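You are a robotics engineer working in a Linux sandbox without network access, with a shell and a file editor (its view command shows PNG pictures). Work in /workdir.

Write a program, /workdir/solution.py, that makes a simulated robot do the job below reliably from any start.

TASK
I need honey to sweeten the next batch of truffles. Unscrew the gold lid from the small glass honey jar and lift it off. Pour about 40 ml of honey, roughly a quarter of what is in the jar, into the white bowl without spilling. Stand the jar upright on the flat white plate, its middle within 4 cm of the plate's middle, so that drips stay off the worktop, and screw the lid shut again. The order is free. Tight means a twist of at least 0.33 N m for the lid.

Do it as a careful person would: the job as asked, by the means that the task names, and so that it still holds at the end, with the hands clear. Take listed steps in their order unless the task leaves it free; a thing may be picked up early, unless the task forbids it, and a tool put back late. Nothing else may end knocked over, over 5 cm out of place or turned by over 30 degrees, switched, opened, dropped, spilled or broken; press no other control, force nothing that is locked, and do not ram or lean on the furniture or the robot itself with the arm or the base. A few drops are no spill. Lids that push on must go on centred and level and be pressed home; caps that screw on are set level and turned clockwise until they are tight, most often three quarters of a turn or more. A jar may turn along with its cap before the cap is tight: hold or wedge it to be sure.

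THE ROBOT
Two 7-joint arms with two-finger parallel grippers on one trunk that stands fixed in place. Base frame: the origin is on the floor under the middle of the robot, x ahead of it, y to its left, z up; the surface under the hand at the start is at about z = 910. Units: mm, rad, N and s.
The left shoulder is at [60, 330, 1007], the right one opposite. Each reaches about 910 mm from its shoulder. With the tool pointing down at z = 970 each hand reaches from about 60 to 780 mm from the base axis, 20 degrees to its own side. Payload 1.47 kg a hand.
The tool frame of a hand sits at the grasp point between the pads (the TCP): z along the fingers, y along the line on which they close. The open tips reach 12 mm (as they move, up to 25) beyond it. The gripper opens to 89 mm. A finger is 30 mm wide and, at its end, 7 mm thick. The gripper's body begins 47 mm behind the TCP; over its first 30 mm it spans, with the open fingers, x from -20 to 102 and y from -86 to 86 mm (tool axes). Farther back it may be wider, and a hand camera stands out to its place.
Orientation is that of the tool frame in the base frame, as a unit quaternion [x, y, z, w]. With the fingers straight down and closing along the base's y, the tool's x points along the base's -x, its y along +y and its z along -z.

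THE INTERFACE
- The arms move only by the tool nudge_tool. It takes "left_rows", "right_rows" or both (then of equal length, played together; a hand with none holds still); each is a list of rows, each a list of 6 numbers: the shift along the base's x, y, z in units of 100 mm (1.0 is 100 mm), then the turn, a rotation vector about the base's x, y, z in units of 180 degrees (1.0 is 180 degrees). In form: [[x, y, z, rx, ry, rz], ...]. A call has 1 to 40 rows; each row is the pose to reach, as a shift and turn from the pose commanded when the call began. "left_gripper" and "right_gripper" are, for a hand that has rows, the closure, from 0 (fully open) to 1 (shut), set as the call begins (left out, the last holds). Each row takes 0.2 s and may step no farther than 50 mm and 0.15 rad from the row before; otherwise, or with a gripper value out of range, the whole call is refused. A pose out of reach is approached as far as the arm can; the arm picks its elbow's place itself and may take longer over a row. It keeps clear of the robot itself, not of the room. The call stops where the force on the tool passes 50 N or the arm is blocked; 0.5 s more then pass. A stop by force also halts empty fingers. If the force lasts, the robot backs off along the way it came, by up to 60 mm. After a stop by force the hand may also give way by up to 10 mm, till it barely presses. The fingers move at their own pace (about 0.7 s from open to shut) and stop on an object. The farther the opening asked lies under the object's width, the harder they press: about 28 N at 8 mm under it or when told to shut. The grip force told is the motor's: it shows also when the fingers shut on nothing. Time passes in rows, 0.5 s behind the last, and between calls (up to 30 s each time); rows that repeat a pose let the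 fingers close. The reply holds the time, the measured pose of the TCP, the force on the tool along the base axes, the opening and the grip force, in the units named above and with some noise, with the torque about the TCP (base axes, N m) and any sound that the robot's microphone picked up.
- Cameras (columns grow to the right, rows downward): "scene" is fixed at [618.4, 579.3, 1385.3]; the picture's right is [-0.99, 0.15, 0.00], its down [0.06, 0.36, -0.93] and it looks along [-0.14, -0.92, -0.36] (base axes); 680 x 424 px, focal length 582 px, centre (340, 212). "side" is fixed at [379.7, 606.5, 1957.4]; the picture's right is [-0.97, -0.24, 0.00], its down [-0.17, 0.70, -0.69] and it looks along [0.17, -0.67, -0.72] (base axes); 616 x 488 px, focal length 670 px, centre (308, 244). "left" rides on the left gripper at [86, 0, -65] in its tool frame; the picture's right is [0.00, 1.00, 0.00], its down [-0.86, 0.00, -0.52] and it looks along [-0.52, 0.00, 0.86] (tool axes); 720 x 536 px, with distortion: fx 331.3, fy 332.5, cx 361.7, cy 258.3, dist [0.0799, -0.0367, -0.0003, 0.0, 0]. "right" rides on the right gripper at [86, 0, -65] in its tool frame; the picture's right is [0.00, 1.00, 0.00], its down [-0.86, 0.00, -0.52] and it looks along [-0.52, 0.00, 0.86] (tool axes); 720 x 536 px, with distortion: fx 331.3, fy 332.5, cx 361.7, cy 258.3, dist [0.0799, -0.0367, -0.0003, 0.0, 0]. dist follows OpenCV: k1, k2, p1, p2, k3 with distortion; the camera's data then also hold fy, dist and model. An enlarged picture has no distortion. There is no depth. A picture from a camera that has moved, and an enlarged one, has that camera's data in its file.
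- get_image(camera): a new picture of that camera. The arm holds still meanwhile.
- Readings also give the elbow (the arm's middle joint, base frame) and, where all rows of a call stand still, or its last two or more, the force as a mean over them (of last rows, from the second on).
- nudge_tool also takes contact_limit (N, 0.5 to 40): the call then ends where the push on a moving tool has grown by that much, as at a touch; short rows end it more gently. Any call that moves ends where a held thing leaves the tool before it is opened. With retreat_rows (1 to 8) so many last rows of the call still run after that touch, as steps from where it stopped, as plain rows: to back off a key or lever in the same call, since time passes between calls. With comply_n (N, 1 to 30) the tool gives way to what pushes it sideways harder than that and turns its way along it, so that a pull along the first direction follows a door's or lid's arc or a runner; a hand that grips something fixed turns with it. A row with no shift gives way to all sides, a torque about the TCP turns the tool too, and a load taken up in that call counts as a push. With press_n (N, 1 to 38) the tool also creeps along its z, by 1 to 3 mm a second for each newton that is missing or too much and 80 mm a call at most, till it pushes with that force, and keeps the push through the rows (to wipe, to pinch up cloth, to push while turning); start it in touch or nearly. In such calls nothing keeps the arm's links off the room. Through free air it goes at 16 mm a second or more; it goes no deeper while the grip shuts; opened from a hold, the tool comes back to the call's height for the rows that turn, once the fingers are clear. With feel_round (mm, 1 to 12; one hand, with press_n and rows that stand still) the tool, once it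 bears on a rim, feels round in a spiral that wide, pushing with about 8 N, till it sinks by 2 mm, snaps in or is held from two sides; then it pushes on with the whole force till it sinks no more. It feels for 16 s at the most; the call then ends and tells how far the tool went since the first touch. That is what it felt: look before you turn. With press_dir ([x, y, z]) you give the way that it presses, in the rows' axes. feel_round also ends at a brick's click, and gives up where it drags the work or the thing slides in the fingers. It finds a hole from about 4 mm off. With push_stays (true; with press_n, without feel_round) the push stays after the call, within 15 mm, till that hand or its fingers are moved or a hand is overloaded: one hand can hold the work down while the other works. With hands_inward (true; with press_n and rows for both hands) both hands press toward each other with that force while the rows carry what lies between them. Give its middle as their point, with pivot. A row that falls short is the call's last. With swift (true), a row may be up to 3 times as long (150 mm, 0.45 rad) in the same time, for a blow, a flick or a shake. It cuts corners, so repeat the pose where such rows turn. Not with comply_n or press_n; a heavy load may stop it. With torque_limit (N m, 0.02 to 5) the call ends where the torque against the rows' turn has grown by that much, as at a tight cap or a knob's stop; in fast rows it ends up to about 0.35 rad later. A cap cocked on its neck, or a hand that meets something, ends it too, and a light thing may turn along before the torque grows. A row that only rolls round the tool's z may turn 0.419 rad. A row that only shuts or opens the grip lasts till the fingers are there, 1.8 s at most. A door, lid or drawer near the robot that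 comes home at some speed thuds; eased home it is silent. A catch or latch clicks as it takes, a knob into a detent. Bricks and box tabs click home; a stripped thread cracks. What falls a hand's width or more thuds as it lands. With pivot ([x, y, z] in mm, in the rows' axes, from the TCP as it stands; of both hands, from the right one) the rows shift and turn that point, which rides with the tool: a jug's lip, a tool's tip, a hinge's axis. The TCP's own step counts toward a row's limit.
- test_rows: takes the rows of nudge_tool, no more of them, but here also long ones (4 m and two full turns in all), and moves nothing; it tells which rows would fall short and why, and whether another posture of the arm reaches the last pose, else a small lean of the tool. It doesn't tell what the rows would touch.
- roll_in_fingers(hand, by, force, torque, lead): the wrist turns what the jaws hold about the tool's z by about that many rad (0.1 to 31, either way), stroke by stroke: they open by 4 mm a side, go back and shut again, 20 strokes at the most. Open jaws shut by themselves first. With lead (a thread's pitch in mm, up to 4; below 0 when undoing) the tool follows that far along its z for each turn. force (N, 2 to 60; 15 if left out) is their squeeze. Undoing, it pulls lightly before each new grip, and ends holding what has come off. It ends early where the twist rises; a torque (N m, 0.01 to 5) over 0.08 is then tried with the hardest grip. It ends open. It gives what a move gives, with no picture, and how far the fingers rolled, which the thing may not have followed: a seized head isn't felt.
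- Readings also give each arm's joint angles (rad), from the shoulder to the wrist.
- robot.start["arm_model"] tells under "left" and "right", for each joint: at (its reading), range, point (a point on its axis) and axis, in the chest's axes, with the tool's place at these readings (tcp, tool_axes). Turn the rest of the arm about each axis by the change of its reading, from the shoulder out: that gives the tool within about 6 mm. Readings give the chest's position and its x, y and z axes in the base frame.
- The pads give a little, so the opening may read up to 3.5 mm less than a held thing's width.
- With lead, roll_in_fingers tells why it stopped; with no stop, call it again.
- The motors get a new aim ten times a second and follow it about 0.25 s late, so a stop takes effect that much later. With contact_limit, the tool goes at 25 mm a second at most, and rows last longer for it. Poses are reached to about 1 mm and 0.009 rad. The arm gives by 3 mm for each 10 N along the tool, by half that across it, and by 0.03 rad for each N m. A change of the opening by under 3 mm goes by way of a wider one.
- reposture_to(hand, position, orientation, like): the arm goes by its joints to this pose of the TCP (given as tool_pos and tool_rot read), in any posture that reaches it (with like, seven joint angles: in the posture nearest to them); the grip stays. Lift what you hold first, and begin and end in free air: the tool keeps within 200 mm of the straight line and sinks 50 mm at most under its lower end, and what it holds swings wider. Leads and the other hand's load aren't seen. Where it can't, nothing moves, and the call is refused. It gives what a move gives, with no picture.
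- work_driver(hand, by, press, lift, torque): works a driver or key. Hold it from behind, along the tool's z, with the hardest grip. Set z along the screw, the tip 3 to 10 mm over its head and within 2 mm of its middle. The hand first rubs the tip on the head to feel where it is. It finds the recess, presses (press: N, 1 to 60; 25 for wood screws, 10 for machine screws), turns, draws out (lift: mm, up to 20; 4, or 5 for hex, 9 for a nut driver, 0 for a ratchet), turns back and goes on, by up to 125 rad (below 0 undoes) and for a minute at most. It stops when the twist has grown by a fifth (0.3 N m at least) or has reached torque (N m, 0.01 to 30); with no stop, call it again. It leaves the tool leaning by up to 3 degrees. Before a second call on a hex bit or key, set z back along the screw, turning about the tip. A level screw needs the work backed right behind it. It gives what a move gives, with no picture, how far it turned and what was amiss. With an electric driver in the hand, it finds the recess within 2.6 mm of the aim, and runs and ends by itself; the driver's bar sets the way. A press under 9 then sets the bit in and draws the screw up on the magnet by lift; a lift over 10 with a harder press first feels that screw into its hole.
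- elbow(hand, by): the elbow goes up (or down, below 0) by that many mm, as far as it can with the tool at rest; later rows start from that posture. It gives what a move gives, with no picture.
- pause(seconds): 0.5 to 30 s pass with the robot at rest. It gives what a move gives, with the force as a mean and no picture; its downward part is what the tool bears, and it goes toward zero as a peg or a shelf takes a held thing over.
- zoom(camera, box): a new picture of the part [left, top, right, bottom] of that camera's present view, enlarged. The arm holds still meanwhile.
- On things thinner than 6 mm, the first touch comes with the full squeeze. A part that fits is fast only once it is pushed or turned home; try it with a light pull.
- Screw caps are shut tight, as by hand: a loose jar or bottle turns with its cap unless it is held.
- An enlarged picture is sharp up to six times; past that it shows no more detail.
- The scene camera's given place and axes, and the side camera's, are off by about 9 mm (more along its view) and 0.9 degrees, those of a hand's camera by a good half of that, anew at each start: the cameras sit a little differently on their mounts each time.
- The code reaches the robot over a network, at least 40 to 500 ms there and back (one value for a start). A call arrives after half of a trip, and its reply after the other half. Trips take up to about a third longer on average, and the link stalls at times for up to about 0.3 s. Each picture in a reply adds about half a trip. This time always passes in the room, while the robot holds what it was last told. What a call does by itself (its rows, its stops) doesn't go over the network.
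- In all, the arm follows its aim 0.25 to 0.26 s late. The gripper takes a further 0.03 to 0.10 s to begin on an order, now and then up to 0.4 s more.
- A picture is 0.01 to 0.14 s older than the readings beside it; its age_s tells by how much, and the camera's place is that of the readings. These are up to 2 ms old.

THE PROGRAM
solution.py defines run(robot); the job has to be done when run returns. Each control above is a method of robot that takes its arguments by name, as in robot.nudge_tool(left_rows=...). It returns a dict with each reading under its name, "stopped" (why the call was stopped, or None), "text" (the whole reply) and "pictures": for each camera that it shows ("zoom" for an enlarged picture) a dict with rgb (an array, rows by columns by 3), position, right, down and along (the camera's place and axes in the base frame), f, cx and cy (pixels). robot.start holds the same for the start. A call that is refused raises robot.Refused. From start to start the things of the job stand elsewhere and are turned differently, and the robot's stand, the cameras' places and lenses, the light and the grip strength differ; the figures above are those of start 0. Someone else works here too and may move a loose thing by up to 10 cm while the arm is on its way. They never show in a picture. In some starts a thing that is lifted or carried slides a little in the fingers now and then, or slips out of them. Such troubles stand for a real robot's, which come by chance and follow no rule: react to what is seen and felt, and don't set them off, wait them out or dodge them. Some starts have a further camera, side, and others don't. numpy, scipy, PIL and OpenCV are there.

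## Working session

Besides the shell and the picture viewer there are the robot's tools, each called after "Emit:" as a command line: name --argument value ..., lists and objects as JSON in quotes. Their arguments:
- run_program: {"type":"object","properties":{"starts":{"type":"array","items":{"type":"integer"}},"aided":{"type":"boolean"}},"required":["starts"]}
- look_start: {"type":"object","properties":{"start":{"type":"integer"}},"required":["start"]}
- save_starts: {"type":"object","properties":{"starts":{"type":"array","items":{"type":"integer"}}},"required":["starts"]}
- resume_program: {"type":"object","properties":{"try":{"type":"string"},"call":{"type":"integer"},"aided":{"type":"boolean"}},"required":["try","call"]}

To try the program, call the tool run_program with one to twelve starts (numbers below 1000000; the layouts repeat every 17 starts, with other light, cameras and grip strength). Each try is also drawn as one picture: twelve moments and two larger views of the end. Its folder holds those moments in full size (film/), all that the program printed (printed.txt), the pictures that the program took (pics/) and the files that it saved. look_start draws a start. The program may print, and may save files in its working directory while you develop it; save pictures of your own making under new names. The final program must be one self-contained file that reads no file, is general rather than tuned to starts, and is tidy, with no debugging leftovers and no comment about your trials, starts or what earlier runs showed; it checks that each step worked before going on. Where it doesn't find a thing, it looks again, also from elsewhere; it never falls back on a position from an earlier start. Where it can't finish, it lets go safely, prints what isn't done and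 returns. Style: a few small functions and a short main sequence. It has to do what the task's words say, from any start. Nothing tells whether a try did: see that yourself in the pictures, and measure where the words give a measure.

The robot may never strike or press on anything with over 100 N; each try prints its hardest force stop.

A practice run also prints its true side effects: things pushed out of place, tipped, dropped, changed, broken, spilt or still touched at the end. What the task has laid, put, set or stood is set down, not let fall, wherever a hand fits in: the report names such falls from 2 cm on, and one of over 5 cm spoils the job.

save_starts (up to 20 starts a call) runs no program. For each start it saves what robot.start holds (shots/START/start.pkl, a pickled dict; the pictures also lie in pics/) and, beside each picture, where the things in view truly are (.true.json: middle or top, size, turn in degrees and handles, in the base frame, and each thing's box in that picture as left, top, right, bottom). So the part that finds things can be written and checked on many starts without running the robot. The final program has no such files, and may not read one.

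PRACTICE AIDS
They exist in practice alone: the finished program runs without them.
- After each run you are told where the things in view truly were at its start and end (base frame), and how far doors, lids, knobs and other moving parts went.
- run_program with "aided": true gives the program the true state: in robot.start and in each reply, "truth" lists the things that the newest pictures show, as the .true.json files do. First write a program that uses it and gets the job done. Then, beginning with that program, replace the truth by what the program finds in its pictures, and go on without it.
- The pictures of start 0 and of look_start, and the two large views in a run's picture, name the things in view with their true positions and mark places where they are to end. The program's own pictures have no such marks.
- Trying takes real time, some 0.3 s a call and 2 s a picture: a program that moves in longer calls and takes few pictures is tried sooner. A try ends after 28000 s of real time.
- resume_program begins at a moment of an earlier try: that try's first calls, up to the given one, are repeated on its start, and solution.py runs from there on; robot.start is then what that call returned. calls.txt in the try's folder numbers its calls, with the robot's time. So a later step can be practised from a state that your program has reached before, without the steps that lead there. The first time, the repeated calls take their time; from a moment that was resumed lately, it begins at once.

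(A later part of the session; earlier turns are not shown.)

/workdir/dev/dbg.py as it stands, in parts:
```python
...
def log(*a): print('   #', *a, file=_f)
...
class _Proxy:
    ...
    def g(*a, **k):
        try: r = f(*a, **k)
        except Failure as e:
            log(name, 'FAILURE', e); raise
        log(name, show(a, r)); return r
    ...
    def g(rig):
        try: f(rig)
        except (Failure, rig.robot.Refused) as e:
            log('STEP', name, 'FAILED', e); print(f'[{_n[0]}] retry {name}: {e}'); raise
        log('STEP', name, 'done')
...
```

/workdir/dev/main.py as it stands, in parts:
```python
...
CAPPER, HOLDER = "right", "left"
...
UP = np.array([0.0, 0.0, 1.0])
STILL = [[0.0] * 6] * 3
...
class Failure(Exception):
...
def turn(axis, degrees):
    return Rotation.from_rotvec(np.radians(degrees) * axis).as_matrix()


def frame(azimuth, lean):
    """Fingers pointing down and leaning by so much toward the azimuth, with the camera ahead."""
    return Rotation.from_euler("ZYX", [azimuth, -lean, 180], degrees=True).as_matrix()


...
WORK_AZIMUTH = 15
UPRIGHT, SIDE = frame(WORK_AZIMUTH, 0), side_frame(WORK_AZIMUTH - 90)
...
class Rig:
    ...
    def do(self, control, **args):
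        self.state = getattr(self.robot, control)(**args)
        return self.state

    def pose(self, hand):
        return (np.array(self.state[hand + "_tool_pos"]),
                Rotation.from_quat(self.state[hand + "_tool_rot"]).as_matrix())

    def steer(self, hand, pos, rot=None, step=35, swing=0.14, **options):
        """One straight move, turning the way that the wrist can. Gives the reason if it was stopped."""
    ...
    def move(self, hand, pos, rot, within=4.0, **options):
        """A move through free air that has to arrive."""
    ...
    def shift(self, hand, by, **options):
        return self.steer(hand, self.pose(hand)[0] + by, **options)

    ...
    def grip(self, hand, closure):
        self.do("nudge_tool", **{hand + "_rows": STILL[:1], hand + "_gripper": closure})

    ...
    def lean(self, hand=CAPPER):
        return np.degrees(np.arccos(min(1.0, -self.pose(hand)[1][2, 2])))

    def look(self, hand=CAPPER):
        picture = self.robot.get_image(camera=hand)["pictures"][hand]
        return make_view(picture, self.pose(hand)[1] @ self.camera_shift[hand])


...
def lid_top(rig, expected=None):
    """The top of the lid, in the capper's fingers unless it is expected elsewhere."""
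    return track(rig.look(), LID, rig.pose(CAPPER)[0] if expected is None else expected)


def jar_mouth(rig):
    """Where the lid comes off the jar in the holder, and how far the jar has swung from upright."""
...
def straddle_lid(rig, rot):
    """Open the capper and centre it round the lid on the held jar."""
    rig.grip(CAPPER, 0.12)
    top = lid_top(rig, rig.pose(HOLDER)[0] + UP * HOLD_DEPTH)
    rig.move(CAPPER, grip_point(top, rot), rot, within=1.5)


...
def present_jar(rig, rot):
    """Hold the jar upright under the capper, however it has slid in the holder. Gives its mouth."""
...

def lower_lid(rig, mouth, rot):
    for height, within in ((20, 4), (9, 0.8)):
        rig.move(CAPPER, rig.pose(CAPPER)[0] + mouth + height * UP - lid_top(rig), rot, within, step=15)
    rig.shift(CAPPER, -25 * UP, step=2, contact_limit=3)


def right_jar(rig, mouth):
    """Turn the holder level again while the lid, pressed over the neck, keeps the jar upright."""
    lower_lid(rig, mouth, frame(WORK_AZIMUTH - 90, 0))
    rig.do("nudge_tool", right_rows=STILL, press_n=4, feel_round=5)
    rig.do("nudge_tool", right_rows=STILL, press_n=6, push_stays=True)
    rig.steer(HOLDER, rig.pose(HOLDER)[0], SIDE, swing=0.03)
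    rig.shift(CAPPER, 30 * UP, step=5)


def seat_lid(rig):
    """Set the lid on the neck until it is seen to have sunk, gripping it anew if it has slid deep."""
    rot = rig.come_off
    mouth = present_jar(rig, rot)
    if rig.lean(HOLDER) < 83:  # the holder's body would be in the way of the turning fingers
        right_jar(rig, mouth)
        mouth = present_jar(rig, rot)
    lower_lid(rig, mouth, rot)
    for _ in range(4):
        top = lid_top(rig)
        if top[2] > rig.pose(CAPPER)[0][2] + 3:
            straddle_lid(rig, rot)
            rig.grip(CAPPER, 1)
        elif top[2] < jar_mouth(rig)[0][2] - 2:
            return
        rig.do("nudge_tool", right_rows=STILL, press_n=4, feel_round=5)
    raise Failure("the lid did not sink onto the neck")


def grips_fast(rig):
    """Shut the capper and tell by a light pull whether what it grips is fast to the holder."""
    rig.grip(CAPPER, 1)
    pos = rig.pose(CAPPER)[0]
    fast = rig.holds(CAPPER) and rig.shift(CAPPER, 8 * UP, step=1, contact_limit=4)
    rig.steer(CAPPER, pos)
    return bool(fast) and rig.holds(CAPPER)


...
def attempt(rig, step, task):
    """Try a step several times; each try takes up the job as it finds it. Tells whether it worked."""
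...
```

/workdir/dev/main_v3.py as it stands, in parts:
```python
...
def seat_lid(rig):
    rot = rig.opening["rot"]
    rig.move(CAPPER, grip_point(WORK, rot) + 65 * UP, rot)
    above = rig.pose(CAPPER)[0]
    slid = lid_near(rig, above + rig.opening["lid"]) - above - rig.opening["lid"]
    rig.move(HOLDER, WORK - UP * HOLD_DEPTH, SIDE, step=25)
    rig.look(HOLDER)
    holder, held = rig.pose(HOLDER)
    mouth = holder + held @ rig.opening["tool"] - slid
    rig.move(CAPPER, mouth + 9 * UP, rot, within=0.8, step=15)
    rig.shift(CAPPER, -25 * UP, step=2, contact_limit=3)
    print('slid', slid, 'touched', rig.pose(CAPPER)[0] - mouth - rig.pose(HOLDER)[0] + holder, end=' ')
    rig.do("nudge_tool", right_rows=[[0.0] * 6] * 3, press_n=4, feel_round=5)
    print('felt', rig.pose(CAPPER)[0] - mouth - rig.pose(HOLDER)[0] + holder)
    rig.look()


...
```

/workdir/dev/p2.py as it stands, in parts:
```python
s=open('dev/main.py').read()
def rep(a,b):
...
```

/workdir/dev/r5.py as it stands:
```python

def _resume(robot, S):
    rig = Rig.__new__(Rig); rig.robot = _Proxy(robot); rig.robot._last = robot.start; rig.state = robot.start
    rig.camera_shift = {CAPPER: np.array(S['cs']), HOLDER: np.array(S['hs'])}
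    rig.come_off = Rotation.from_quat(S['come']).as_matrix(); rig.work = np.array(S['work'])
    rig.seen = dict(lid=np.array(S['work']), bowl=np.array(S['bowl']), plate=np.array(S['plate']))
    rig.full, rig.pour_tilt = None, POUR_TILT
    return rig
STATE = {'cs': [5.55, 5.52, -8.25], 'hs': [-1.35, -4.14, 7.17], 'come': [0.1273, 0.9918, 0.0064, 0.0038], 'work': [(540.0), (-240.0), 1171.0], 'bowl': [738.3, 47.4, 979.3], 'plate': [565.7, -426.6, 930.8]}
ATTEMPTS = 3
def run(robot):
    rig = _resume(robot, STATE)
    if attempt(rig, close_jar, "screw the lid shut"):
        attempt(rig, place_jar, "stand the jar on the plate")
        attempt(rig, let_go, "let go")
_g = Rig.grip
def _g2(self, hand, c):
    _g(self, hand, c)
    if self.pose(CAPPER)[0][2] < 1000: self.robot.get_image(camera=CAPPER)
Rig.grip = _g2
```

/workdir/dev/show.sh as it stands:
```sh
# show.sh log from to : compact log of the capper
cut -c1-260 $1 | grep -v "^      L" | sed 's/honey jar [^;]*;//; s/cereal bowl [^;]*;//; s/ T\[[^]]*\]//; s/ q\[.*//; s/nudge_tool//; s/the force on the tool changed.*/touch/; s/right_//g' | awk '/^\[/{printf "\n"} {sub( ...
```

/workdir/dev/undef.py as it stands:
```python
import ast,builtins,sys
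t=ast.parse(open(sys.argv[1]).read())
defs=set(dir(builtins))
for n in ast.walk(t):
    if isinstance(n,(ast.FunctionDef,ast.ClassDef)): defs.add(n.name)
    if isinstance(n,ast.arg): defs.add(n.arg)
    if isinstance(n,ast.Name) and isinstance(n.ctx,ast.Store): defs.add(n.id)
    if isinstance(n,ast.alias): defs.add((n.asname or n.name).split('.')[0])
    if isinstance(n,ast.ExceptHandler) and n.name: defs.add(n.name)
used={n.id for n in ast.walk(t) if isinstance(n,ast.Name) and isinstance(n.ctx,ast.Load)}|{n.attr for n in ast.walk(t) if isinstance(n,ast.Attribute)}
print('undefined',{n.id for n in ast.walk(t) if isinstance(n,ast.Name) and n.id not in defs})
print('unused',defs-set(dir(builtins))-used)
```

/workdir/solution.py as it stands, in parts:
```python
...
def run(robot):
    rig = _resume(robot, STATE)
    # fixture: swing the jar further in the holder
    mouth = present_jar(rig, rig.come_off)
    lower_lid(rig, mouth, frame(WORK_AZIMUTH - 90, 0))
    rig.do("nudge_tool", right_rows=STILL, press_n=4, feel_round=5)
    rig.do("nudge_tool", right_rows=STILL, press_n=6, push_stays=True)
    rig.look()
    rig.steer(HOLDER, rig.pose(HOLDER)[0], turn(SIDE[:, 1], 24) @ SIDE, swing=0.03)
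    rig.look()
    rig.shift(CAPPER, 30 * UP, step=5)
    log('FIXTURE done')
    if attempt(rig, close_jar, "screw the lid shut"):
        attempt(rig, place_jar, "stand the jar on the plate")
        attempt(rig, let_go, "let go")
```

Emit:
resume_program --try "041_start120" --call 97 --aided true

```text
start 120: the program crashed; ended at 255 s after 9 calls; force stops 0; side effects: honey jar is still touched; honey jar/cap is still touched; picture: runs/043_start120/film.png
truly, at the start (base frame, mm): honey jar middle [466.0, -222.0, 958.0], turned 89.0 degrees; cereal bowl middle [694.0, -143.0, 944.0], turned -170.0 degrees; side plate top [576.0, -410.0, 916.0], turned -165.0 degrees; lid middle [466.0, -222.0, 1002.0], turned 89.0 degrees; food processor dial middle [148.0, -529.0, 981.0], turned to 0.0 degrees (shut 0.0, open 60.0); drive spindle middle [148.0, -694.0, 1077.0], turned to -0.0 degrees (shut 0.0, open 360.0); side plate middle [576.0, -410.0, 920.0], turned -165.0 degrees; food processor base middle [148.0, -666.0, 982.0], turned 180.0 degrees; spark button middle [485.0, 299.0, 920.0], slid to -0.0 (shut 0.0, open 3.0)
truly, at the end (base frame, mm): honey jar middle [520.0, -179.0, 1115.0], turned 89.0 degrees; cereal bowl middle [694.0, -143.0, 944.0], turned -170.0 degrees; side plate top [576.0, -410.0, 916.0], turned -165.0 degrees; lid middle [519.0, -181.0, 1218.0], turned 130.0 degrees; side plate middle [576.0, -410.0, 920.0], turned -165.0 degrees
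truly, parts that move: food processor dial turns from 0 (shut) to 60 (open) degrees: 0 at the start, 0 to 0 on the way, 0 at the end; drive spindle turns from 0 (shut) to 360 (open) degrees: -0 at the start, -0 to -0 on the way, -0 at the end; spark button slides from 0 (shut) to 3 (open) mm: -0 at the start, -0 to -0 on the way, -0 at the end; front right hob knob turns from 0 (shut) to 160 (open) degrees: 0 at the start, 0 to 0 on the way, 0 at the end; back right hob knob turns from 0 (shut) to 160 (open) degrees: 0 at the start, 0 to 0 on the way, 0 at the end; oven timer dial turns from 0 (shut) to 270 (open) degrees: 0 at the start, 0 to 0 on the way, 0 at the end
Traceback (most recent call last):
  File "solution.py", line 925, in run
    lower_lid(rig, mouth, frame(WORK_AZIMUTH - 90, 0))
    ~~~~~~~~~^^^^^^^^^^^^^^^^^^^^^^^^^^^^^^^^^^^^^^^^^
  File "solution.py", line 726, in lower_lid
    rig.move(CAPPER, rig.pose(CAPPER)[0] + mouth + height * UP - lid_top(rig), rot, within, step=15)
    ~~~~~~~~^^^^^^^^^^^^^^^^^^^^^^^^^^^^^^^^^^^^^^^^^^^^^^^^^^^^^^^^^^^^^^^^^^^^^^^^^^^^^^^^^^^^^^^^
  File "solution.py", line 333, in move
    raise Failure(f"the {hand} hand does not reach {np.round(pos)}")
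<run_path>.Failure: the right hand does not reach [ 518. -177. 1185.]
```

```bash
cd /workdir; cut -c1-230 runs/043_start120/log.txt | grep -v "fit_round\|fit_sides" | sed 's/cereal bowl [^;]*;//'
```

```text
[1] t241.1 nudge_tool {'right_rows': 1}
      L p[519.3, 149.3, 1148.0] F[0.0, -0.3, -3.3] T[0.02, 0.01, -0.02] w67.3 g27.6 q[ 0.1 -0.2 -0.2  2.3  1.6  1.4  1. ]
      R p[520.3, -180.1, 1238.6] F[-0.9, 0.2, -1.3] T[-0.01, 0.01, 0.0] w58.2 g26.4 q[ 0.4  0.2 -0.1  1.   0.   1.9 -2.8]
[2] t244.7 nudge_tool {'left_rows': 14}
      L p[520.8, -178.7, 1114.9] F[-0.3, -0.1, -3.7] T[-0.03, 0.0, 0.04] w67.3 g28.0 q[0.6 0.2 0.1 1.9 2.2 0.8 0.8]
      R p[520.2, -180.3, 1238.6] F[0.1, 0.7, -0.3] T[0.01, 0.0, -0.02] w58.2 g27.2 q[ 0.4  0.2 -0.1  1.   0.   1.9 -2.8]
[3] tNone get_image {'camera': 'left'} honey jar [520.0, -178.0, 1114.0] tilt 11 yaw 89.0;  lid [520.0, -180.0, 1242.0] tilt 1 yaw 73.0;
   # jar_mouth (array([ 517.6, -168. , 1172.3]), np.float64(-9.895858449581182))
[4] t247.9 nudge_tool {'left_rows': 2}
      L p[520.5, -178.7, 1116.3] F[-0.2, 0.7, -3.3] T[0.0, 0.0, 0.0] w67.3 g27.8 q[0.6 0.2 0.1 1.8 1.9 0.6 1. ]
      R p[520.2, -180.2, 1238.7] F[-0.4, 0.3, 0.2] T[-0.02, -0.02, 0.02] w58.2 g26.9 q[ 0.4  0.2 -0.1  1.   0.   1.9 -2.8]
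   # present_jar [ 519.9 -177.5 1174.8]
[5] tNone get_image {'camera': 'right'} honey jar [520.0, -178.0, 1116.0] tilt 1 yaw 89.0;  lid [520.0, -180.0, 1242.0] tilt 1 yaw 73.0;
[6] t251.7 nudge_tool {'right_rows': 14}
      L p[520.3, -179.2, 1116.0] F[-0.7, -0.5, -3.7] T[0.02, -0.02, 0.0] w67.3 g27.5 q[0.6 0.2 0.1 1.8 1.9 0.6 1. ]
      R p[519.5, -178.6, 1210.8] F[0.1, -0.4, -0.3] T[-0.02, -0.04, 0.0] w58.2 g26.6 q[-0.3  1.1  2.5  1.  -1.6  2.5 -3.1]
      right hand out of reach, approached as far as the arm can: row 8 (row 8: joint 7 at its end (1 is at the shoulder); short by 3.0 mm and 0.105 rad)
[7] t253.2 nudge_tool {'right_rows': 7}
      L p[520.4, -179.2, 1116.1] F[-0.5, 0.6, -2.2] T[0.04, -0.03, -0.02] w67.3 g28.1 q[0.6 0.2 0.1 1.8 1.9 0.6 1. ]
      R p[518.9, -179.6, 1209.7] F[-0.2, 0.1, -0.5] T[0.01, -0.02, -0.02] w58.2 g25.9 q[-0.3  1.1  2.5  1.  -1.6  2.6 -3.1]
      right hand out of reach, approached as far as the arm can: row 1 (row 1: joint 7 at its end (1 is at the shoulder); short by 3.0 mm and 0.122 rad)
[8] t254.1 nudge_tool {'right_rows': 7}
      L p[520.4, -179.2, 1116.1] F[0.2, 0.0, -3.1] T[-0.02, -0.01, -0.02] w67.3 g28.3 q[0.6 0.2 0.1 1.8 1.9 0.6 1. ]
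      R p[519.4, -179.5, 1210.5] F[0.2, -0.4, -0.7] T[0.03, 0.0, 0.01] w58.2 g25.8 q[-0.2  1.1  2.5  1.  -1.6  2.5 -3.1]
      right hand out of reach, approached as far as the arm can: row 1 (row 1: joint 7 at its end (1 is at the shoulder); short by 4.0 mm and 0.14 rad)
[9] t254.9 nudge_tool {'right_rows': 7}
      L p[520.3, -179.1, 1116.2] F[0.6, 0.6, -3.0] T[-0.07, -0.02, 0.01] w67.3 g27.7 q[0.6 0.2 0.1 1.8 1.9 0.6 1. ]
      R p[519.1, -180.2, 1208.5] F[-0.3, -0.2, 0.4] T[-0.03, -0.05, 0.01] w58.2 g26.1 q[-0.2  1.2  2.5  1.  -1.6  2.6 -3.1]
      right hand out of reach, approached as far as the arm can: row 1 (row 1: joint 7 at its end (1 is at the shoulder); short by 2.0 mm and 0.122 rad)
```

```bash
cd /workdir && python - <<'EOF'
s=open('dev/main.py').read()
def rep(a,b):
    global s
    assert s.count(a)==1,a
    s=s.replace(a,b)
rep('''    lower_lid(rig, mouth, frame(WORK_AZIMUTH - 90, 0))
''','''    above = rig.pose(CAPPER)[0]
    rig.move(CAPPER, above, UPRIGHT)
    lower_lid(rig, mouth, frame(WORK_AZIMUTH - 90, 0))
''')
rep('''    rig.shift(CAPPER, 30 * UP, step=5)
''','''    rig.move(CAPPER, above, UPRIGHT)
''')
open('dev/main.py','w').write(s)
EOF
cat > dev/r7.py <<'EOF'
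STATE = {'cs': [0.75, -1.25, -8.89], 'hs': [1.76, -1.68, -0.44], 'come': [0.0476, 0.9988, 0.0075, 0.0076], 'work': [520.0, -180.0, 1171.0], 'bowl': [695.3, -143.1, 979.4], 'plate': [577.5, -411.5, 929.8]}
ATTEMPTS = 3
def run(robot):
    rig = _resume(robot, STATE)
    # fixture: swing the jar further in the holder
    mouth = present_jar(rig, UPRIGHT); above = rig.pose(CAPPER)[0]
    lower_lid(rig, mouth, frame(WORK_AZIMUTH - 90, 0))
    rig.do("nudge_tool", right_rows=STILL, press_n=4, feel_round=5)
    rig.do("nudge_tool", right_rows=STILL, press_n=6, push_stays=True)
    rig.look()
    rig.steer(HOLDER, rig.pose(HOLDER)[0], turn(SIDE[:, 1], 24) @ SIDE, swing=0.03)
    rig.look()
    rig.move(CAPPER, above, UPRIGHT)
    log('FIXTURE done')
    if attempt(rig, close_jar, "screw the lid shut"):
        attempt(rig, place_jar, "stand the jar on the plate")
        attempt(rig, let_go, "let go")
EOF
(cat dev/main.py dev/dbg.py; sed -n 1,8p dev/r5.py; cat dev/r7.py) > solution.py
```

```text
(no output)
```

Emit:
resume_program --try "041_start120" --call 97 --aided true

```text
start 120: the program ran to its end; ended at 449 s after 79 calls; force stops 0; side effects: none; picture: runs/044_start120/film.png
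truly, at the start (base frame, mm): honey jar middle [466.0, -222.0, 958.0], turned 89.0 degrees; cereal bowl middle [694.0, -143.0, 944.0], turned -170.0 degrees; side plate top [576.0, -410.0, 916.0], turned -165.0 degrees; lid middle [466.0, -222.0, 1002.0], turned 89.0 degrees; food processor dial middle [148.0, -529.0, 981.0], turned to 0.0 degrees (shut 0.0, open 60.0); drive spindle middle [148.0, -694.0, 1077.0], turned to -0.0 degrees (shut 0.0, open 360.0); side plate middle [576.0, -410.0, 920.0], turned -165.0 degrees; food processor base middle [148.0, -666.0, 982.0], turned 180.0 degrees; spark button middle [485.0, 299.0, 920.0], slid to -0.0 (shut 0.0, open 3.0)
truly, at the end (base frame, mm): honey jar middle [577.0, -413.0, 964.0], turned 65.0 degrees; cereal bowl middle [694.0, -143.0, 944.0], turned -170.0 degrees; side plate top [576.0, -410.0, 916.0], turned -165.0 degrees; lid middle [577.0, -413.0, 1009.0], turned 137.0 degrees; pan support middle [715.0, 302.0, 934.0], turned -90.0 degrees; side plate middle [576.0, -410.0, 920.0], turned -165.0 degrees; food processor dial middle [148.0, -529.0, 981.0], turned to 0.0 degrees (shut 0.0, open 60.0)
truly, parts that move: food processor dial turns from 0 (shut) to 60 (open) degrees: 0 at the start, 0 to 0 on the way, 0 at the end; drive spindle turns from 0 (shut) to 360 (open) degrees: -0 at the start, -0 to -0 on the way, -0 at the end; spark button slides from 0 (shut) to 3 (open) mm: -0 at the start, -0 to -0 on the way, -0 at the end
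```

```bash
cd /workdir; cut -c1-230 runs/044_start120/log.txt | grep -v "fit_round\|fit_sides" | sed 's/cereal bowl [^;]*;//; s/ w[0-9.]* g[0-9.]* q\[.*//; s/nudge_tool//' | awk '/^\[/{printf "\n"} {sub(/^ +/," "); printf "%s", $0}' | cut -c1-250 | sed -n 9,66p
```

```text
[8] t256.7  {'right_rows': 1} L p[520.1, -179.1, 1116.5] F[-0.6, -0.1, -3.2] T[-0.03, 0.0, 0.0] R p[518.6, -178.1, 1172.1] F[-0.2, -0.2, 0.2] T[-0.02, 0.01, -0.01]
[9] t258.9  {'right_rows': 13, 'contact_limit': 3} L p[519.8, -179.2, 1116.0] F[0.4, -0.5, -4.1] T[0.01, 0.01, -0.01] R p[519.3, -177.7, 1163.3] F[-0.3, 0.0, -0.1] T[-0.02, 0.01, 0.02] stopped in row 7 (right hand): the force on the tool changed by a
[10] t276.3  {'right_rows': 3, 'press_n': 4, 'feel_round': 5} L p[520.3, -178.4, 1114.2] F[-1.06, 0.06, -7.35] T[-0.01, -0.01, -0.19] R p[519.8, -176.9, 1161.3] F[1.15, -0.11, 3.88] T[-0.07, 0.06, 0.21] the right tool went since the first touch: [0.4
[11] t277.5  {'right_rows': 3, 'press_n': 6, 'push_stays': True} L p[520.0, -178.3, 1113.3] F[0.38, 2.17, -8.35] T[-0.06, -0.05, -0.21] R p[519.4, -176.9, 1160.3] F[-0.23, -1.81, 4.65] T[-0.03, 0.02, 0.22]
[12] tNone get_image {'camera': 'right'} honey jar [520.0, -178.0, 1113.0] tilt 1 yaw 89.0;  lid [520.0, -177.0, 1166.0] tilt 1 yaw -178.0;
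[13] t280.3  {'left_rows': 9} L p[520.7, -176.0, 1113.3] F[-1.6, 7.1, -8.9] T[-0.22, -0.02, -0.04] R p[521.5, -180.1, 1161.3] F[2.6, -7.3, 5.4] T[-0.07, -0.06, -0.03]
[14] tNone get_image {'camera': 'right'} honey jar [521.0, -175.0, 1113.0] tilt 12 yaw 90.0;  lid [521.0, -180.0, 1167.0] tilt 1 yaw -179.0;
[15] t284.1  {'right_rows': 12} L p[519.8, -178.8, 1115.1] F[0.5, 0.3, -4.0] T[0.05, 0.03, -0.04] R p[520.2, -176.8, 1235.0] F[0.7, 1.2, -0.9] T[-0.02, 0.04, -0.01]
[16] t284.9  {'right_rows': 1} L p[519.9, -178.8, 1115.1] F[-0.3, 0.8, -3.9] T[0.0, 0.01, 0.0] R p[520.6, -179.7, 1238.6] F[0.4, -0.4, -1.0] T[0.0, 0.01, 0.01] # FIXTURE done
[17] t289.7  {'right_rows': 20} L p[519.9, -178.8, 1115.1] F[-0.3, -0.4, -3.7] T[-0.02, 0.01, 0.02] R p[520.5, -178.9, 1239.4] F[-0.2, -0.5, -0.4] T[-0.03, 0.0, 0.0]
[18] t291.1  {'left_rows': 3} L p[520.4, -180.0, 1113.6] F[0.6, 0.7, -3.8] T[-0.02, -0.02, 0.0] R p[520.7, -179.1, 1239.4] F[0.1, 0.6, 0.5] T[0.03, -0.02, 0.02]
[19] tNone get_image {'camera': 'left'} honey jar [520.0, -180.0, 1113.0] tilt 11 yaw 90.0;  lid [520.0, -179.0, 1247.0] tilt 1 yaw 72.0; # jar_mouth (array([ 517. , -169.6, 1170.9]), np.float64(-9.80269605208662))
[20] t295.0  {'left_rows': 2} L p[520.2, -180.2, 1114.5] F[0.3, 0.7, -2.4] T[0.0, 0.05, -0.02] R p[520.7, -179.0, 1239.4] F[0.3, 0.8, 0.0] T[0.02, 0.02, -0.01] # present_jar [ 518.9 -179.4 1172.8]
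[21] t299.6  {'right_rows': 20} L p[520.6, -180.0, 1114.3] F[0.5, -0.2, -2.6] T[0.0, 0.02, 0.03] R p[519.8, -179.3, 1239.3] F[-0.1, 0.2, -0.3] T[-0.01, 0.02, -0.01]
[22] tNone get_image {'camera': 'right'} honey jar [521.0, -179.0, 1113.0] tilt 1 yaw 90.0;  lid [520.0, -180.0, 1247.0] tilt 0 yaw -87.0;
[23] t303.2  {'right_rows': 12} L p[520.6, -180.1, 1114.3] F[0.0, -1.0, -2.9] T[-0.03, 0.0, 0.05] R p[519.4, -179.0, 1177.5] F[-0.5, 0.0, -0.2] T[0.0, 0.0, -0.01]
[24] tNone get_image {'camera': 'right'} honey jar [520.0, -179.0, 1113.0] tilt 1 yaw 90.0;  lid [519.0, -179.0, 1190.0] tilt 1 yaw -177.0;
[25] t304.7  {'right_rows': 2} L p[519.4, -180.7, 1112.3] F[-2.1, 1.2, -5.9] T[-0.03, 0.0, -0.02] R p[517.5, -178.9, 1163.6] F[1.3, 0.4, 2.7] T[0.0, -0.13, 0.0]
[26] t305.6  {'right_rows': 1} L p[519.7, -180.2, 1113.0] F[-3.0, -0.8, -5.7] T[-0.01, 0.01, 0.0] R p[518.5, -178.1, 1161.7] F[2.9, -0.7, 3.6] T[0.0, -0.14, 0.03]
[27] t306.7  {'right_rows': 13, 'contact_limit': 3} L p[519.8, -180.5, 1113.9] F[-1.6, 0.4, -4.1] T[-0.01, 0.0, 0.01] R p[519.0, -177.9, 1161.4] F[1.5, 0.2, 0.3] T[-0.06, 0.0, 0.0] stopped in row 2 (right hand): the force on the tool changed by as mu
[28] t324.2  {'right_rows': 3, 'press_n': 4, 'feel_round': 5} L p[522.1, -179.3, 1112.0] F[-0.03, 0.26, -7.28] T[0.05, 0.13, 0.14] R p[522.3, -176.8, 1159.4] F[0.16, -0.26, 3.89] T[-0.01, 0.09, -0.17] the right tool went since the first touch: [3.1, 
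[29] t325.4  {'right_rows': 3, 'press_n': 6, 'push_stays': True} L p[521.7, -179.6, 1111.0] F[3.64, -0.95, -8.1] T[0.01, 0.08, 0.16] R p[521.8, -177.2, 1158.6] F[-3.65, 0.89, 4.41] T[0.03, 0.05, -0.14]
[30] t327.2  {'left_rows': 6} L p[521.9, -180.8, 1109.3] F[5.6, -4.8, -9.8] T[0.17, 0.13, 0.2] R p[520.7, -174.1, 1157.2] F[-6.1, 4.3, 6.8] T[0.05, 0.14, -0.25]
[31] t330.3  {'right_rows': 12} L p[519.7, -180.0, 1112.3] F[0.5, 0.6, -3.1] T[-0.01, 0.01, 0.02] R p[522.8, -183.0, 1237.0] F[0.4, -0.2, -0.1] T[-0.03, 0.04, 0.02]
[32] t331.1  {'right_rows': 1} L p[519.8, -179.9, 1112.2] F[-0.1, 0.5, -3.1] T[-0.01, 0.0, 0.0] R p[520.3, -179.1, 1239.0] F[0.8, -0.1, -0.2] T[0.01, 0.0, 0.01]
[33] t335.7  {'right_rows': 20} L p[519.9, -179.9, 1112.2] F[0.0, -0.4, -2.5] T[-0.02, 0.01, -0.01] R p[520.3, -179.6, 1239.1] F[0.0, -0.2, 0.6] T[0.03, 0.02, -0.02]
[34] t336.6  {'left_rows': 1} L p[520.1, -179.9, 1113.6] F[-1.2, 0.2, -3.5] T[0.02, 0.04, -0.01] R p[520.3, -179.5, 1239.1] F[0.0, 0.3, 0.0] T[0.03, 0.02, 0.03]
[35] tNone get_image {'camera': 'left'} honey jar [520.0, -179.0, 1113.0] tilt 11 yaw 89.0;  lid [520.0, -180.0, 1252.0] tilt 2 yaw 73.0; # jar_mouth (array([ 517. , -169.3, 1170.6]), np.float64(-10.005122609284905))
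[36] t340.3  {'left_rows': 2} L p[519.9, -180.4, 1114.0] F[0.3, 0.2, -3.5] T[0.0, 0.01, 0.02] R p[520.3, -179.4, 1239.0] F[0.6, -0.2, 0.0] T[0.02, 0.02, 0.01] # present_jar [ 518.9 -179.8 1172. ]
[37] tNone get_image {'camera': 'right'} honey jar [520.0, -180.0, 1114.0] tilt 1 yaw 90.0;  lid [520.0, -180.0, 1252.0] tilt 2 yaw 73.0;
[38] t342.4  {'right_rows': 5} L p[519.9, -180.4, 1114.7] F[-0.1, 0.4, -3.5] T[0.0, -0.03, 0.02] R p[518.0, -179.8, 1171.9] F[0.8, 0.1, 0.1] T[0.03, -0.02, 0.01]
[39] tNone get_image {'camera': 'right'} honey jar [520.0, -180.0, 1114.0] tilt 1 yaw 90.0;  lid [518.0, -180.0, 1185.0] tilt 2 yaw 73.0;
[40] t343.7  {'right_rows': 1} L p[520.4, -180.0, 1112.2] F[0.2, 0.8, -6.4] T[0.02, 0.01, -0.02] R p[518.8, -179.4, 1161.7] F[-0.2, -1.4, 3.5] T[-0.08, 0.01, 0.0]
[41] t344.6  {'right_rows': 1} L p[520.7, -179.8, 1112.4] F[0.5, 1.6, -8.9] T[0.03, -0.01, 0.08] R p[518.9, -179.2, 1161.8] F[0.4, -1.0, 5.3] T[-0.05, 0.03, -0.08]
[42] t345.4  {'right_rows': 1} L p[520.5, -179.7, 1112.0] F[0.9, 2.2, -10.0] T[0.11, 0.06, 0.03] R p[518.8, -179.2, 1161.3] F[-1.1, -1.4, 6.9] T[-0.15, 0.04, -0.05]
[43] t346.2  {'right_rows': 1} L p[519.9, -180.0, 1111.9] F[-0.1, 2.0, -10.7] T[0.0, 0.03, 0.13] R p[518.3, -179.4, 1161.2] F[-0.4, -1.7, 7.3] T[-0.08, 0.01, -0.12]
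[44] t347.7  {'right_rows': 13, 'contact_limit': 3} L p[519.9, -180.0, 1110.7] F[0.7, 0.8, -4.2] T[-0.04, -0.01, -0.03] R p[518.5, -179.0, 1160.0] F[-0.7, -0.5, 2.4] T[-0.03, 0.01, -0.01] stopped in row 4 (right hand): the force on the tool changed b
[45] tNone get_image {'camera': 'right'} honey jar [520.0, -179.0, 1110.0] tilt 1 yaw 90.0;  lid [518.0, -179.0, 1173.0] tilt 2 yaw 73.0;
[46] t349.2  {'right_rows': 1, 'right_gripper': 0.12} L p[520.3, -179.5, 1110.1] F[-0.07, -0.17, -3.64] T[0.01, 0.01, 0.01] R p[518.9, -177.7, 1159.1] F[-0.11, -0.21, 0.14] T[-0.02, 0.01, 0.0]
[47] tNone get_image {'camera': 'right'} honey jar [520.0, -179.0, 1109.0] tilt 1 yaw 90.0;  lid [520.0, -178.0, 1156.0] tilt 1 yaw 73.0;
[48] t350.5  {'right_rows': 1} L p[520.4, -179.5, 1109.9] F[-0.2, 0.1, -2.8] T[-0.01, -0.03, -0.01] R p[520.5, -179.6, 1166.3] F[1.0, 0.1, -0.5] T[0.03, 0.02, -0.01]
[49] t352.2  {'right_rows': 1, 'right_gripper': 1} L p[520.0, -180.4, 1109.6] F[-0.08, -1.13, -3.8] T[0.14, 0.0, 0.0] R p[520.5, -179.7, 1167.0] F[0.32, 1.5, 0.8] T[0.05, -0.01, -0.01]
[50] t369.7  {'right_rows': 3, 'press_n': 4, 'feel_round': 5} L p[522.0, -177.4, 1108.8] F[-0.46, -0.3, -7.52] T[0.33, 0.19, 0.08] R p[522.9, -176.0, 1165.8] F[0.42, 0.31, 4.05] T[-0.51, -0.06, -0.1] the right tool went since the first touch: [2.1, 3
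[51] tNone get_image {'camera': 'right'} honey jar [522.0, -177.0, 1108.0] tilt 1 yaw 90.0;  lid [522.0, -176.0, 1155.0] tilt 1 yaw 74.0;
[52] tNone get_image {'camera': 'left'} honey jar [522.0, -177.0, 1108.0] tilt 1 yaw 90.0;  lid [522.0, -176.0, 1155.0] tilt 1 yaw 73.0; # jar_mouth (array([ 521.7, -177. , 1167. ]), np.float64(0.3767280214526557)) # seat_lid None
[53] t389.9 roll_in_fingers {'hand': 'right', 'by': 12, 'force': 28, 'torque': 0.6, 'lead': 3} L p[520.2, -179.5, 1109.7] F[-0.42, -0.03, -3.45] T[0.02, -0.02, -0.01] R p[518.7, -178.5, 1164.4] F[0.4, 0.03, -0.03] T[-0.02, 0.03, -0.02] fingers rolled
[54] t391.0  {'right_rows': 1, 'right_gripper': 0.12} L p[520.3, -179.5, 1109.7] F[0.1, -0.3, -3.48] T[-0.01, 0.0, 0.0] R p[518.7, -178.5, 1164.4] F[0.07, 0.09, -0.06] T[0.0, -0.01, 0.0]
[55] tNone get_image {'camera': 'right'} honey jar [520.0, -179.0, 1109.0] tilt 1 yaw 89.0;  lid [520.0, -178.0, 1154.0] tilt 1 yaw 162.0;
[56] t393.7  {'right_rows': 8} L p[520.3, -179.5, 1109.7] F[-0.5, 0.1, -2.6] T[0.0, 0.01, -0.02] R p[518.5, -175.6, 1157.8] F[0.0, -0.2, 0.2] T[0.03, -0.02, -0.01]
[57] t405.7 roll_in_fingers {'hand': 'right', 'by': 12, 'force': 28, 'torque': 0.6, 'lead': 3} L p[520.2, -179.5, 1109.7] F[-0.54, -0.08, -3.49] T[0.02, -0.02, -0.02] R p[519.4, -178.0, 1159.2] F[0.21, 0.0, 0.17] T[0.01, -0.01, -0.01] fingers rolled:
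[58] t407.3  {'right_rows': 1, 'right_gripper': 1} L p[520.3, -179.4, 1109.6] F[0.07, 0.32, -3.52] T[-0.03, 0.02, -0.01] R p[519.5, -178.1, 1159.3] F[0.16, -0.07, 0.21] T[-0.01, -0.01, -0.02]
[59] t409.3  {'right_rows': 9, 'contact_limit': 4} L p[520.4, -179.6, 1111.7] F[0.3, 0.7, -1.9] T[-0.01, -0.01, -0.03] R p[519.4, -178.5, 1160.9] F[0.2, 0.4, -0.9] T[-0.01, -0.01, -0.01] stopped in row 7 (right hand): the force on the tool changed by
[60] t410.1  {'right_rows': 1} L p[520.7, -178.9, 1111.0] F[0.3, 1.7, -4.2] T[-0.07, 0.04, -0.05] R p[519.9, -177.6, 1160.4] F[-1.4, -1.1, 1.0] T[-0.02, 0.02, 0.05] # grips_fast True # tighten True # STEP close_jar done
[61] t411.2  {'right_rows': 1, 'right_gripper': 0.12} L p[520.3, -179.9, 1112.1] F[0.19, 0.42, -3.91] T[0.01, 0.01, -0.02] R p[519.8, -176.9, 1159.9] F[-0.48, -0.33, 0.72] T[-0.01, 0.0, 0.01]
[62] tNone get_image {'camera': 'right'} honey jar [520.0, -179.0, 1111.0] tilt 1 yaw 89.0;  lid [520.0, -178.0, 1156.0] tilt 1 yaw 162.0;
[63] t412.9  {'right_rows': 2} L p[520.3, -179.8, 1112.0] F[0.2, 0.5, -3.6] T[0.0, 0.0, -0.01] R p[518.8, -179.5, 1166.1] F[0.0, -0.4, 0.2] T[-0.02, 0.01, -0.01]
[64] t414.4  {'right_rows': 1, 'right_gripper': 1} L p[520.5, -179.9, 1111.9] F[0.3, -0.43, -3.69] T[-0.03, 0.03, 0.0] R p[518.8, -179.0, 1166.5] F[-0.18, 0.25, 0.25] T[-0.01, 0.02, -0.01]
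[65] t415.4  {'left_rows': 1, 'left_gripper': 0} L p[520.5, -180.0, 1112.3] F[0.09, -0.06, -0.7] T[0.03, -0.01, -0.01] R p[519.0, -179.1, 1165.0] F[-0.08, 0.08, 0.18] T[0.0, 0.01, 0.02]
```

```bash
cd /workdir && python - <<'EOF'
s=open('dev/main.py').read()
def rep(a,b):
    global s
    assert s.count(a)==1,a
    s=s.replace(a,b)
old=s[s.index('def lower_lid(rig, mouth, rot):'):s.index('def grips_fast')]
rep(old,'''def seat_lid(rig, mouth, rot):
    """Set the lid on the neck until it is seen to have sunk, gripping it anew if it has slid deep."""
    for height, within in ((20, 4), (9, 0.8)):
        rig.move(CAPPER, rig.pose(CAPPER)[0] + mouth + height * UP - lid_top(rig), rot, within, step=15)
    rig.shift(CAPPER, -25 * UP, step=2, contact_limit=3)
    for _ in range(4):
        top = lid_top(rig)
        if top[2] > rig.pose(CAPPER)[0][2] + 3:
            straddle_lid(rig, rot)
            rig.grip(CAPPER, 1)
        elif top[2] < jar_mouth(rig)[0][2] - 2:
            return
        rig.do("nudge_tool", right_rows=STILL, press_n=4, feel_round=5)
    raise Failure("the lid did not sink onto the neck")


def right_jar(rig, mouth):
    """Turn the holder level again while the lid, held down over the neck, keeps the jar upright."""
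    above = rig.pose(CAPPER)[0]
    rig.move(CAPPER, above, UPRIGHT)
    try:
        seat_lid(rig, mouth, frame(WORK_AZIMUTH - 90, 0))
        rig.do("nudge_tool", right_rows=STILL, press_n=4, push_stays=True)
        rig.steer(HOLDER, rig.pose(HOLDER)[0], SIDE, swing=0.03)
    finally:
        rig.move(CAPPER, above, UPRIGHT)


''')
rep('''    seat_lid(rig)
''','''    mouth = present_jar(rig, rig.come_off)
    if rig.lean(HOLDER) < 83:  # the holder's body would be in the way of the turning fingers
        right_jar(rig, mouth)
        mouth = present_jar(rig, rig.come_off)
    seat_lid(rig, mouth, rig.come_off)
''')
open('dev/main.py','w').write(s)
f=open('dev/r7.py').read()
f=f.replace('''    lower_lid(rig, mouth, frame(WORK_AZIMUTH - 90, 0))
    rig.do("nudge_tool", right_rows=STILL, press_n=4, feel_round=5)
    rig.do("nudge_tool", right_rows=STILL, press_n=6, push_stays=True)
''','''    seat_lid(rig, mouth, frame(WORK_AZIMUTH - 90, 0))
    rig.do("nudge_tool", right_rows=STILL, press_n=4, push_stays=True)
''').replace('''        attempt(rig, place_jar, "stand the jar on the plate")
        attempt(rig, let_go, "let go")
''','''        pass
''')
open('dev/r7.py','w').write(f)
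EOF
python dev/undef.py dev/main.py; (cat dev/main.py dev/dbg.py; sed -n 1,8p dev/r5.py; cat dev/r7.py) > solution.py
cat > dev/both.sh <<'EOF'
cut -c1-230 $1/log.txt | grep -v "fit_round\|fit_sides" | sed 's/cereal bowl [^;]*;//; s/ g[0-9.]* q\[.*//; s/nudge_tool//; s/tNone get_image//; s/np.float64//; s/the force on the tool changed.*/touch/' | awk '/^\[/{printf "\n"} {sub(/^ +/," "); printf "%s", $0}' | awk -v a=$2 -v b=$3 -F'[][]' '$2>=a && $2<=b' | cut -c1-260
EOF
```

```text
undefined set()
unused {'_', 'run', '__init__'}
```

Emit:
resume_program --try "041_start120" --call 97 --aided true

```text
start 120: the program ran to its end; ended at 373 s after 62 calls; force stops 0; side effects: honey jar is still touched; honey jar/cap is still touched; picture: runs/045_start120/film.png
truly, at the start (base frame, mm): honey jar middle [466.0, -222.0, 958.0], turned 89.0 degrees; cereal bowl middle [694.0, -143.0, 944.0], turned -170.0 degrees; side plate top [576.0, -410.0, 916.0], turned -165.0 degrees; lid middle [466.0, -222.0, 1002.0], turned 89.0 degrees; food processor dial middle [148.0, -529.0, 981.0], turned to 0.0 degrees (shut 0.0, open 60.0); drive spindle middle [148.0, -694.0, 1077.0], turned to -0.0 degrees (shut 0.0, open 360.0); side plate middle [576.0, -410.0, 920.0], turned -165.0 degrees; food processor base middle [148.0, -666.0, 982.0], turned 180.0 degrees; spark button middle [485.0, 299.0, 920.0], slid to -0.0 (shut 0.0, open 3.0)
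truly, at the end (base frame, mm): honey jar middle [519.0, -177.0, 1101.0], turned 90.0 degrees; cereal bowl middle [694.0, -143.0, 944.0], turned -170.0 degrees; side plate top [576.0, -410.0, 916.0], turned -165.0 degrees; lid middle [516.0, -182.0, 1228.0], turned -136.0 degrees; side plate middle [576.0, -410.0, 920.0], turned -165.0 degrees
truly, parts that move: food processor dial turns from 0 (shut) to 60 (open) degrees: 0 at the start, 0 to 0 on the way, 0 at the end; drive spindle turns from 0 (shut) to 360 (open) degrees: -0 at the start, -0 to -0 on the way, -0 at the end; spark button slides from 0 (shut) to 3 (open) mm: -0 at the start, -0 to -0 on the way, -0 at the end
[48] retry close_jar: the lid is not seen at the hand
[55] retry close_jar: the lid is not seen at the hand
[62] retry close_jar: the lid is not seen at the hand
Not done: screw the lid shut (the lid is not seen at the hand)
```

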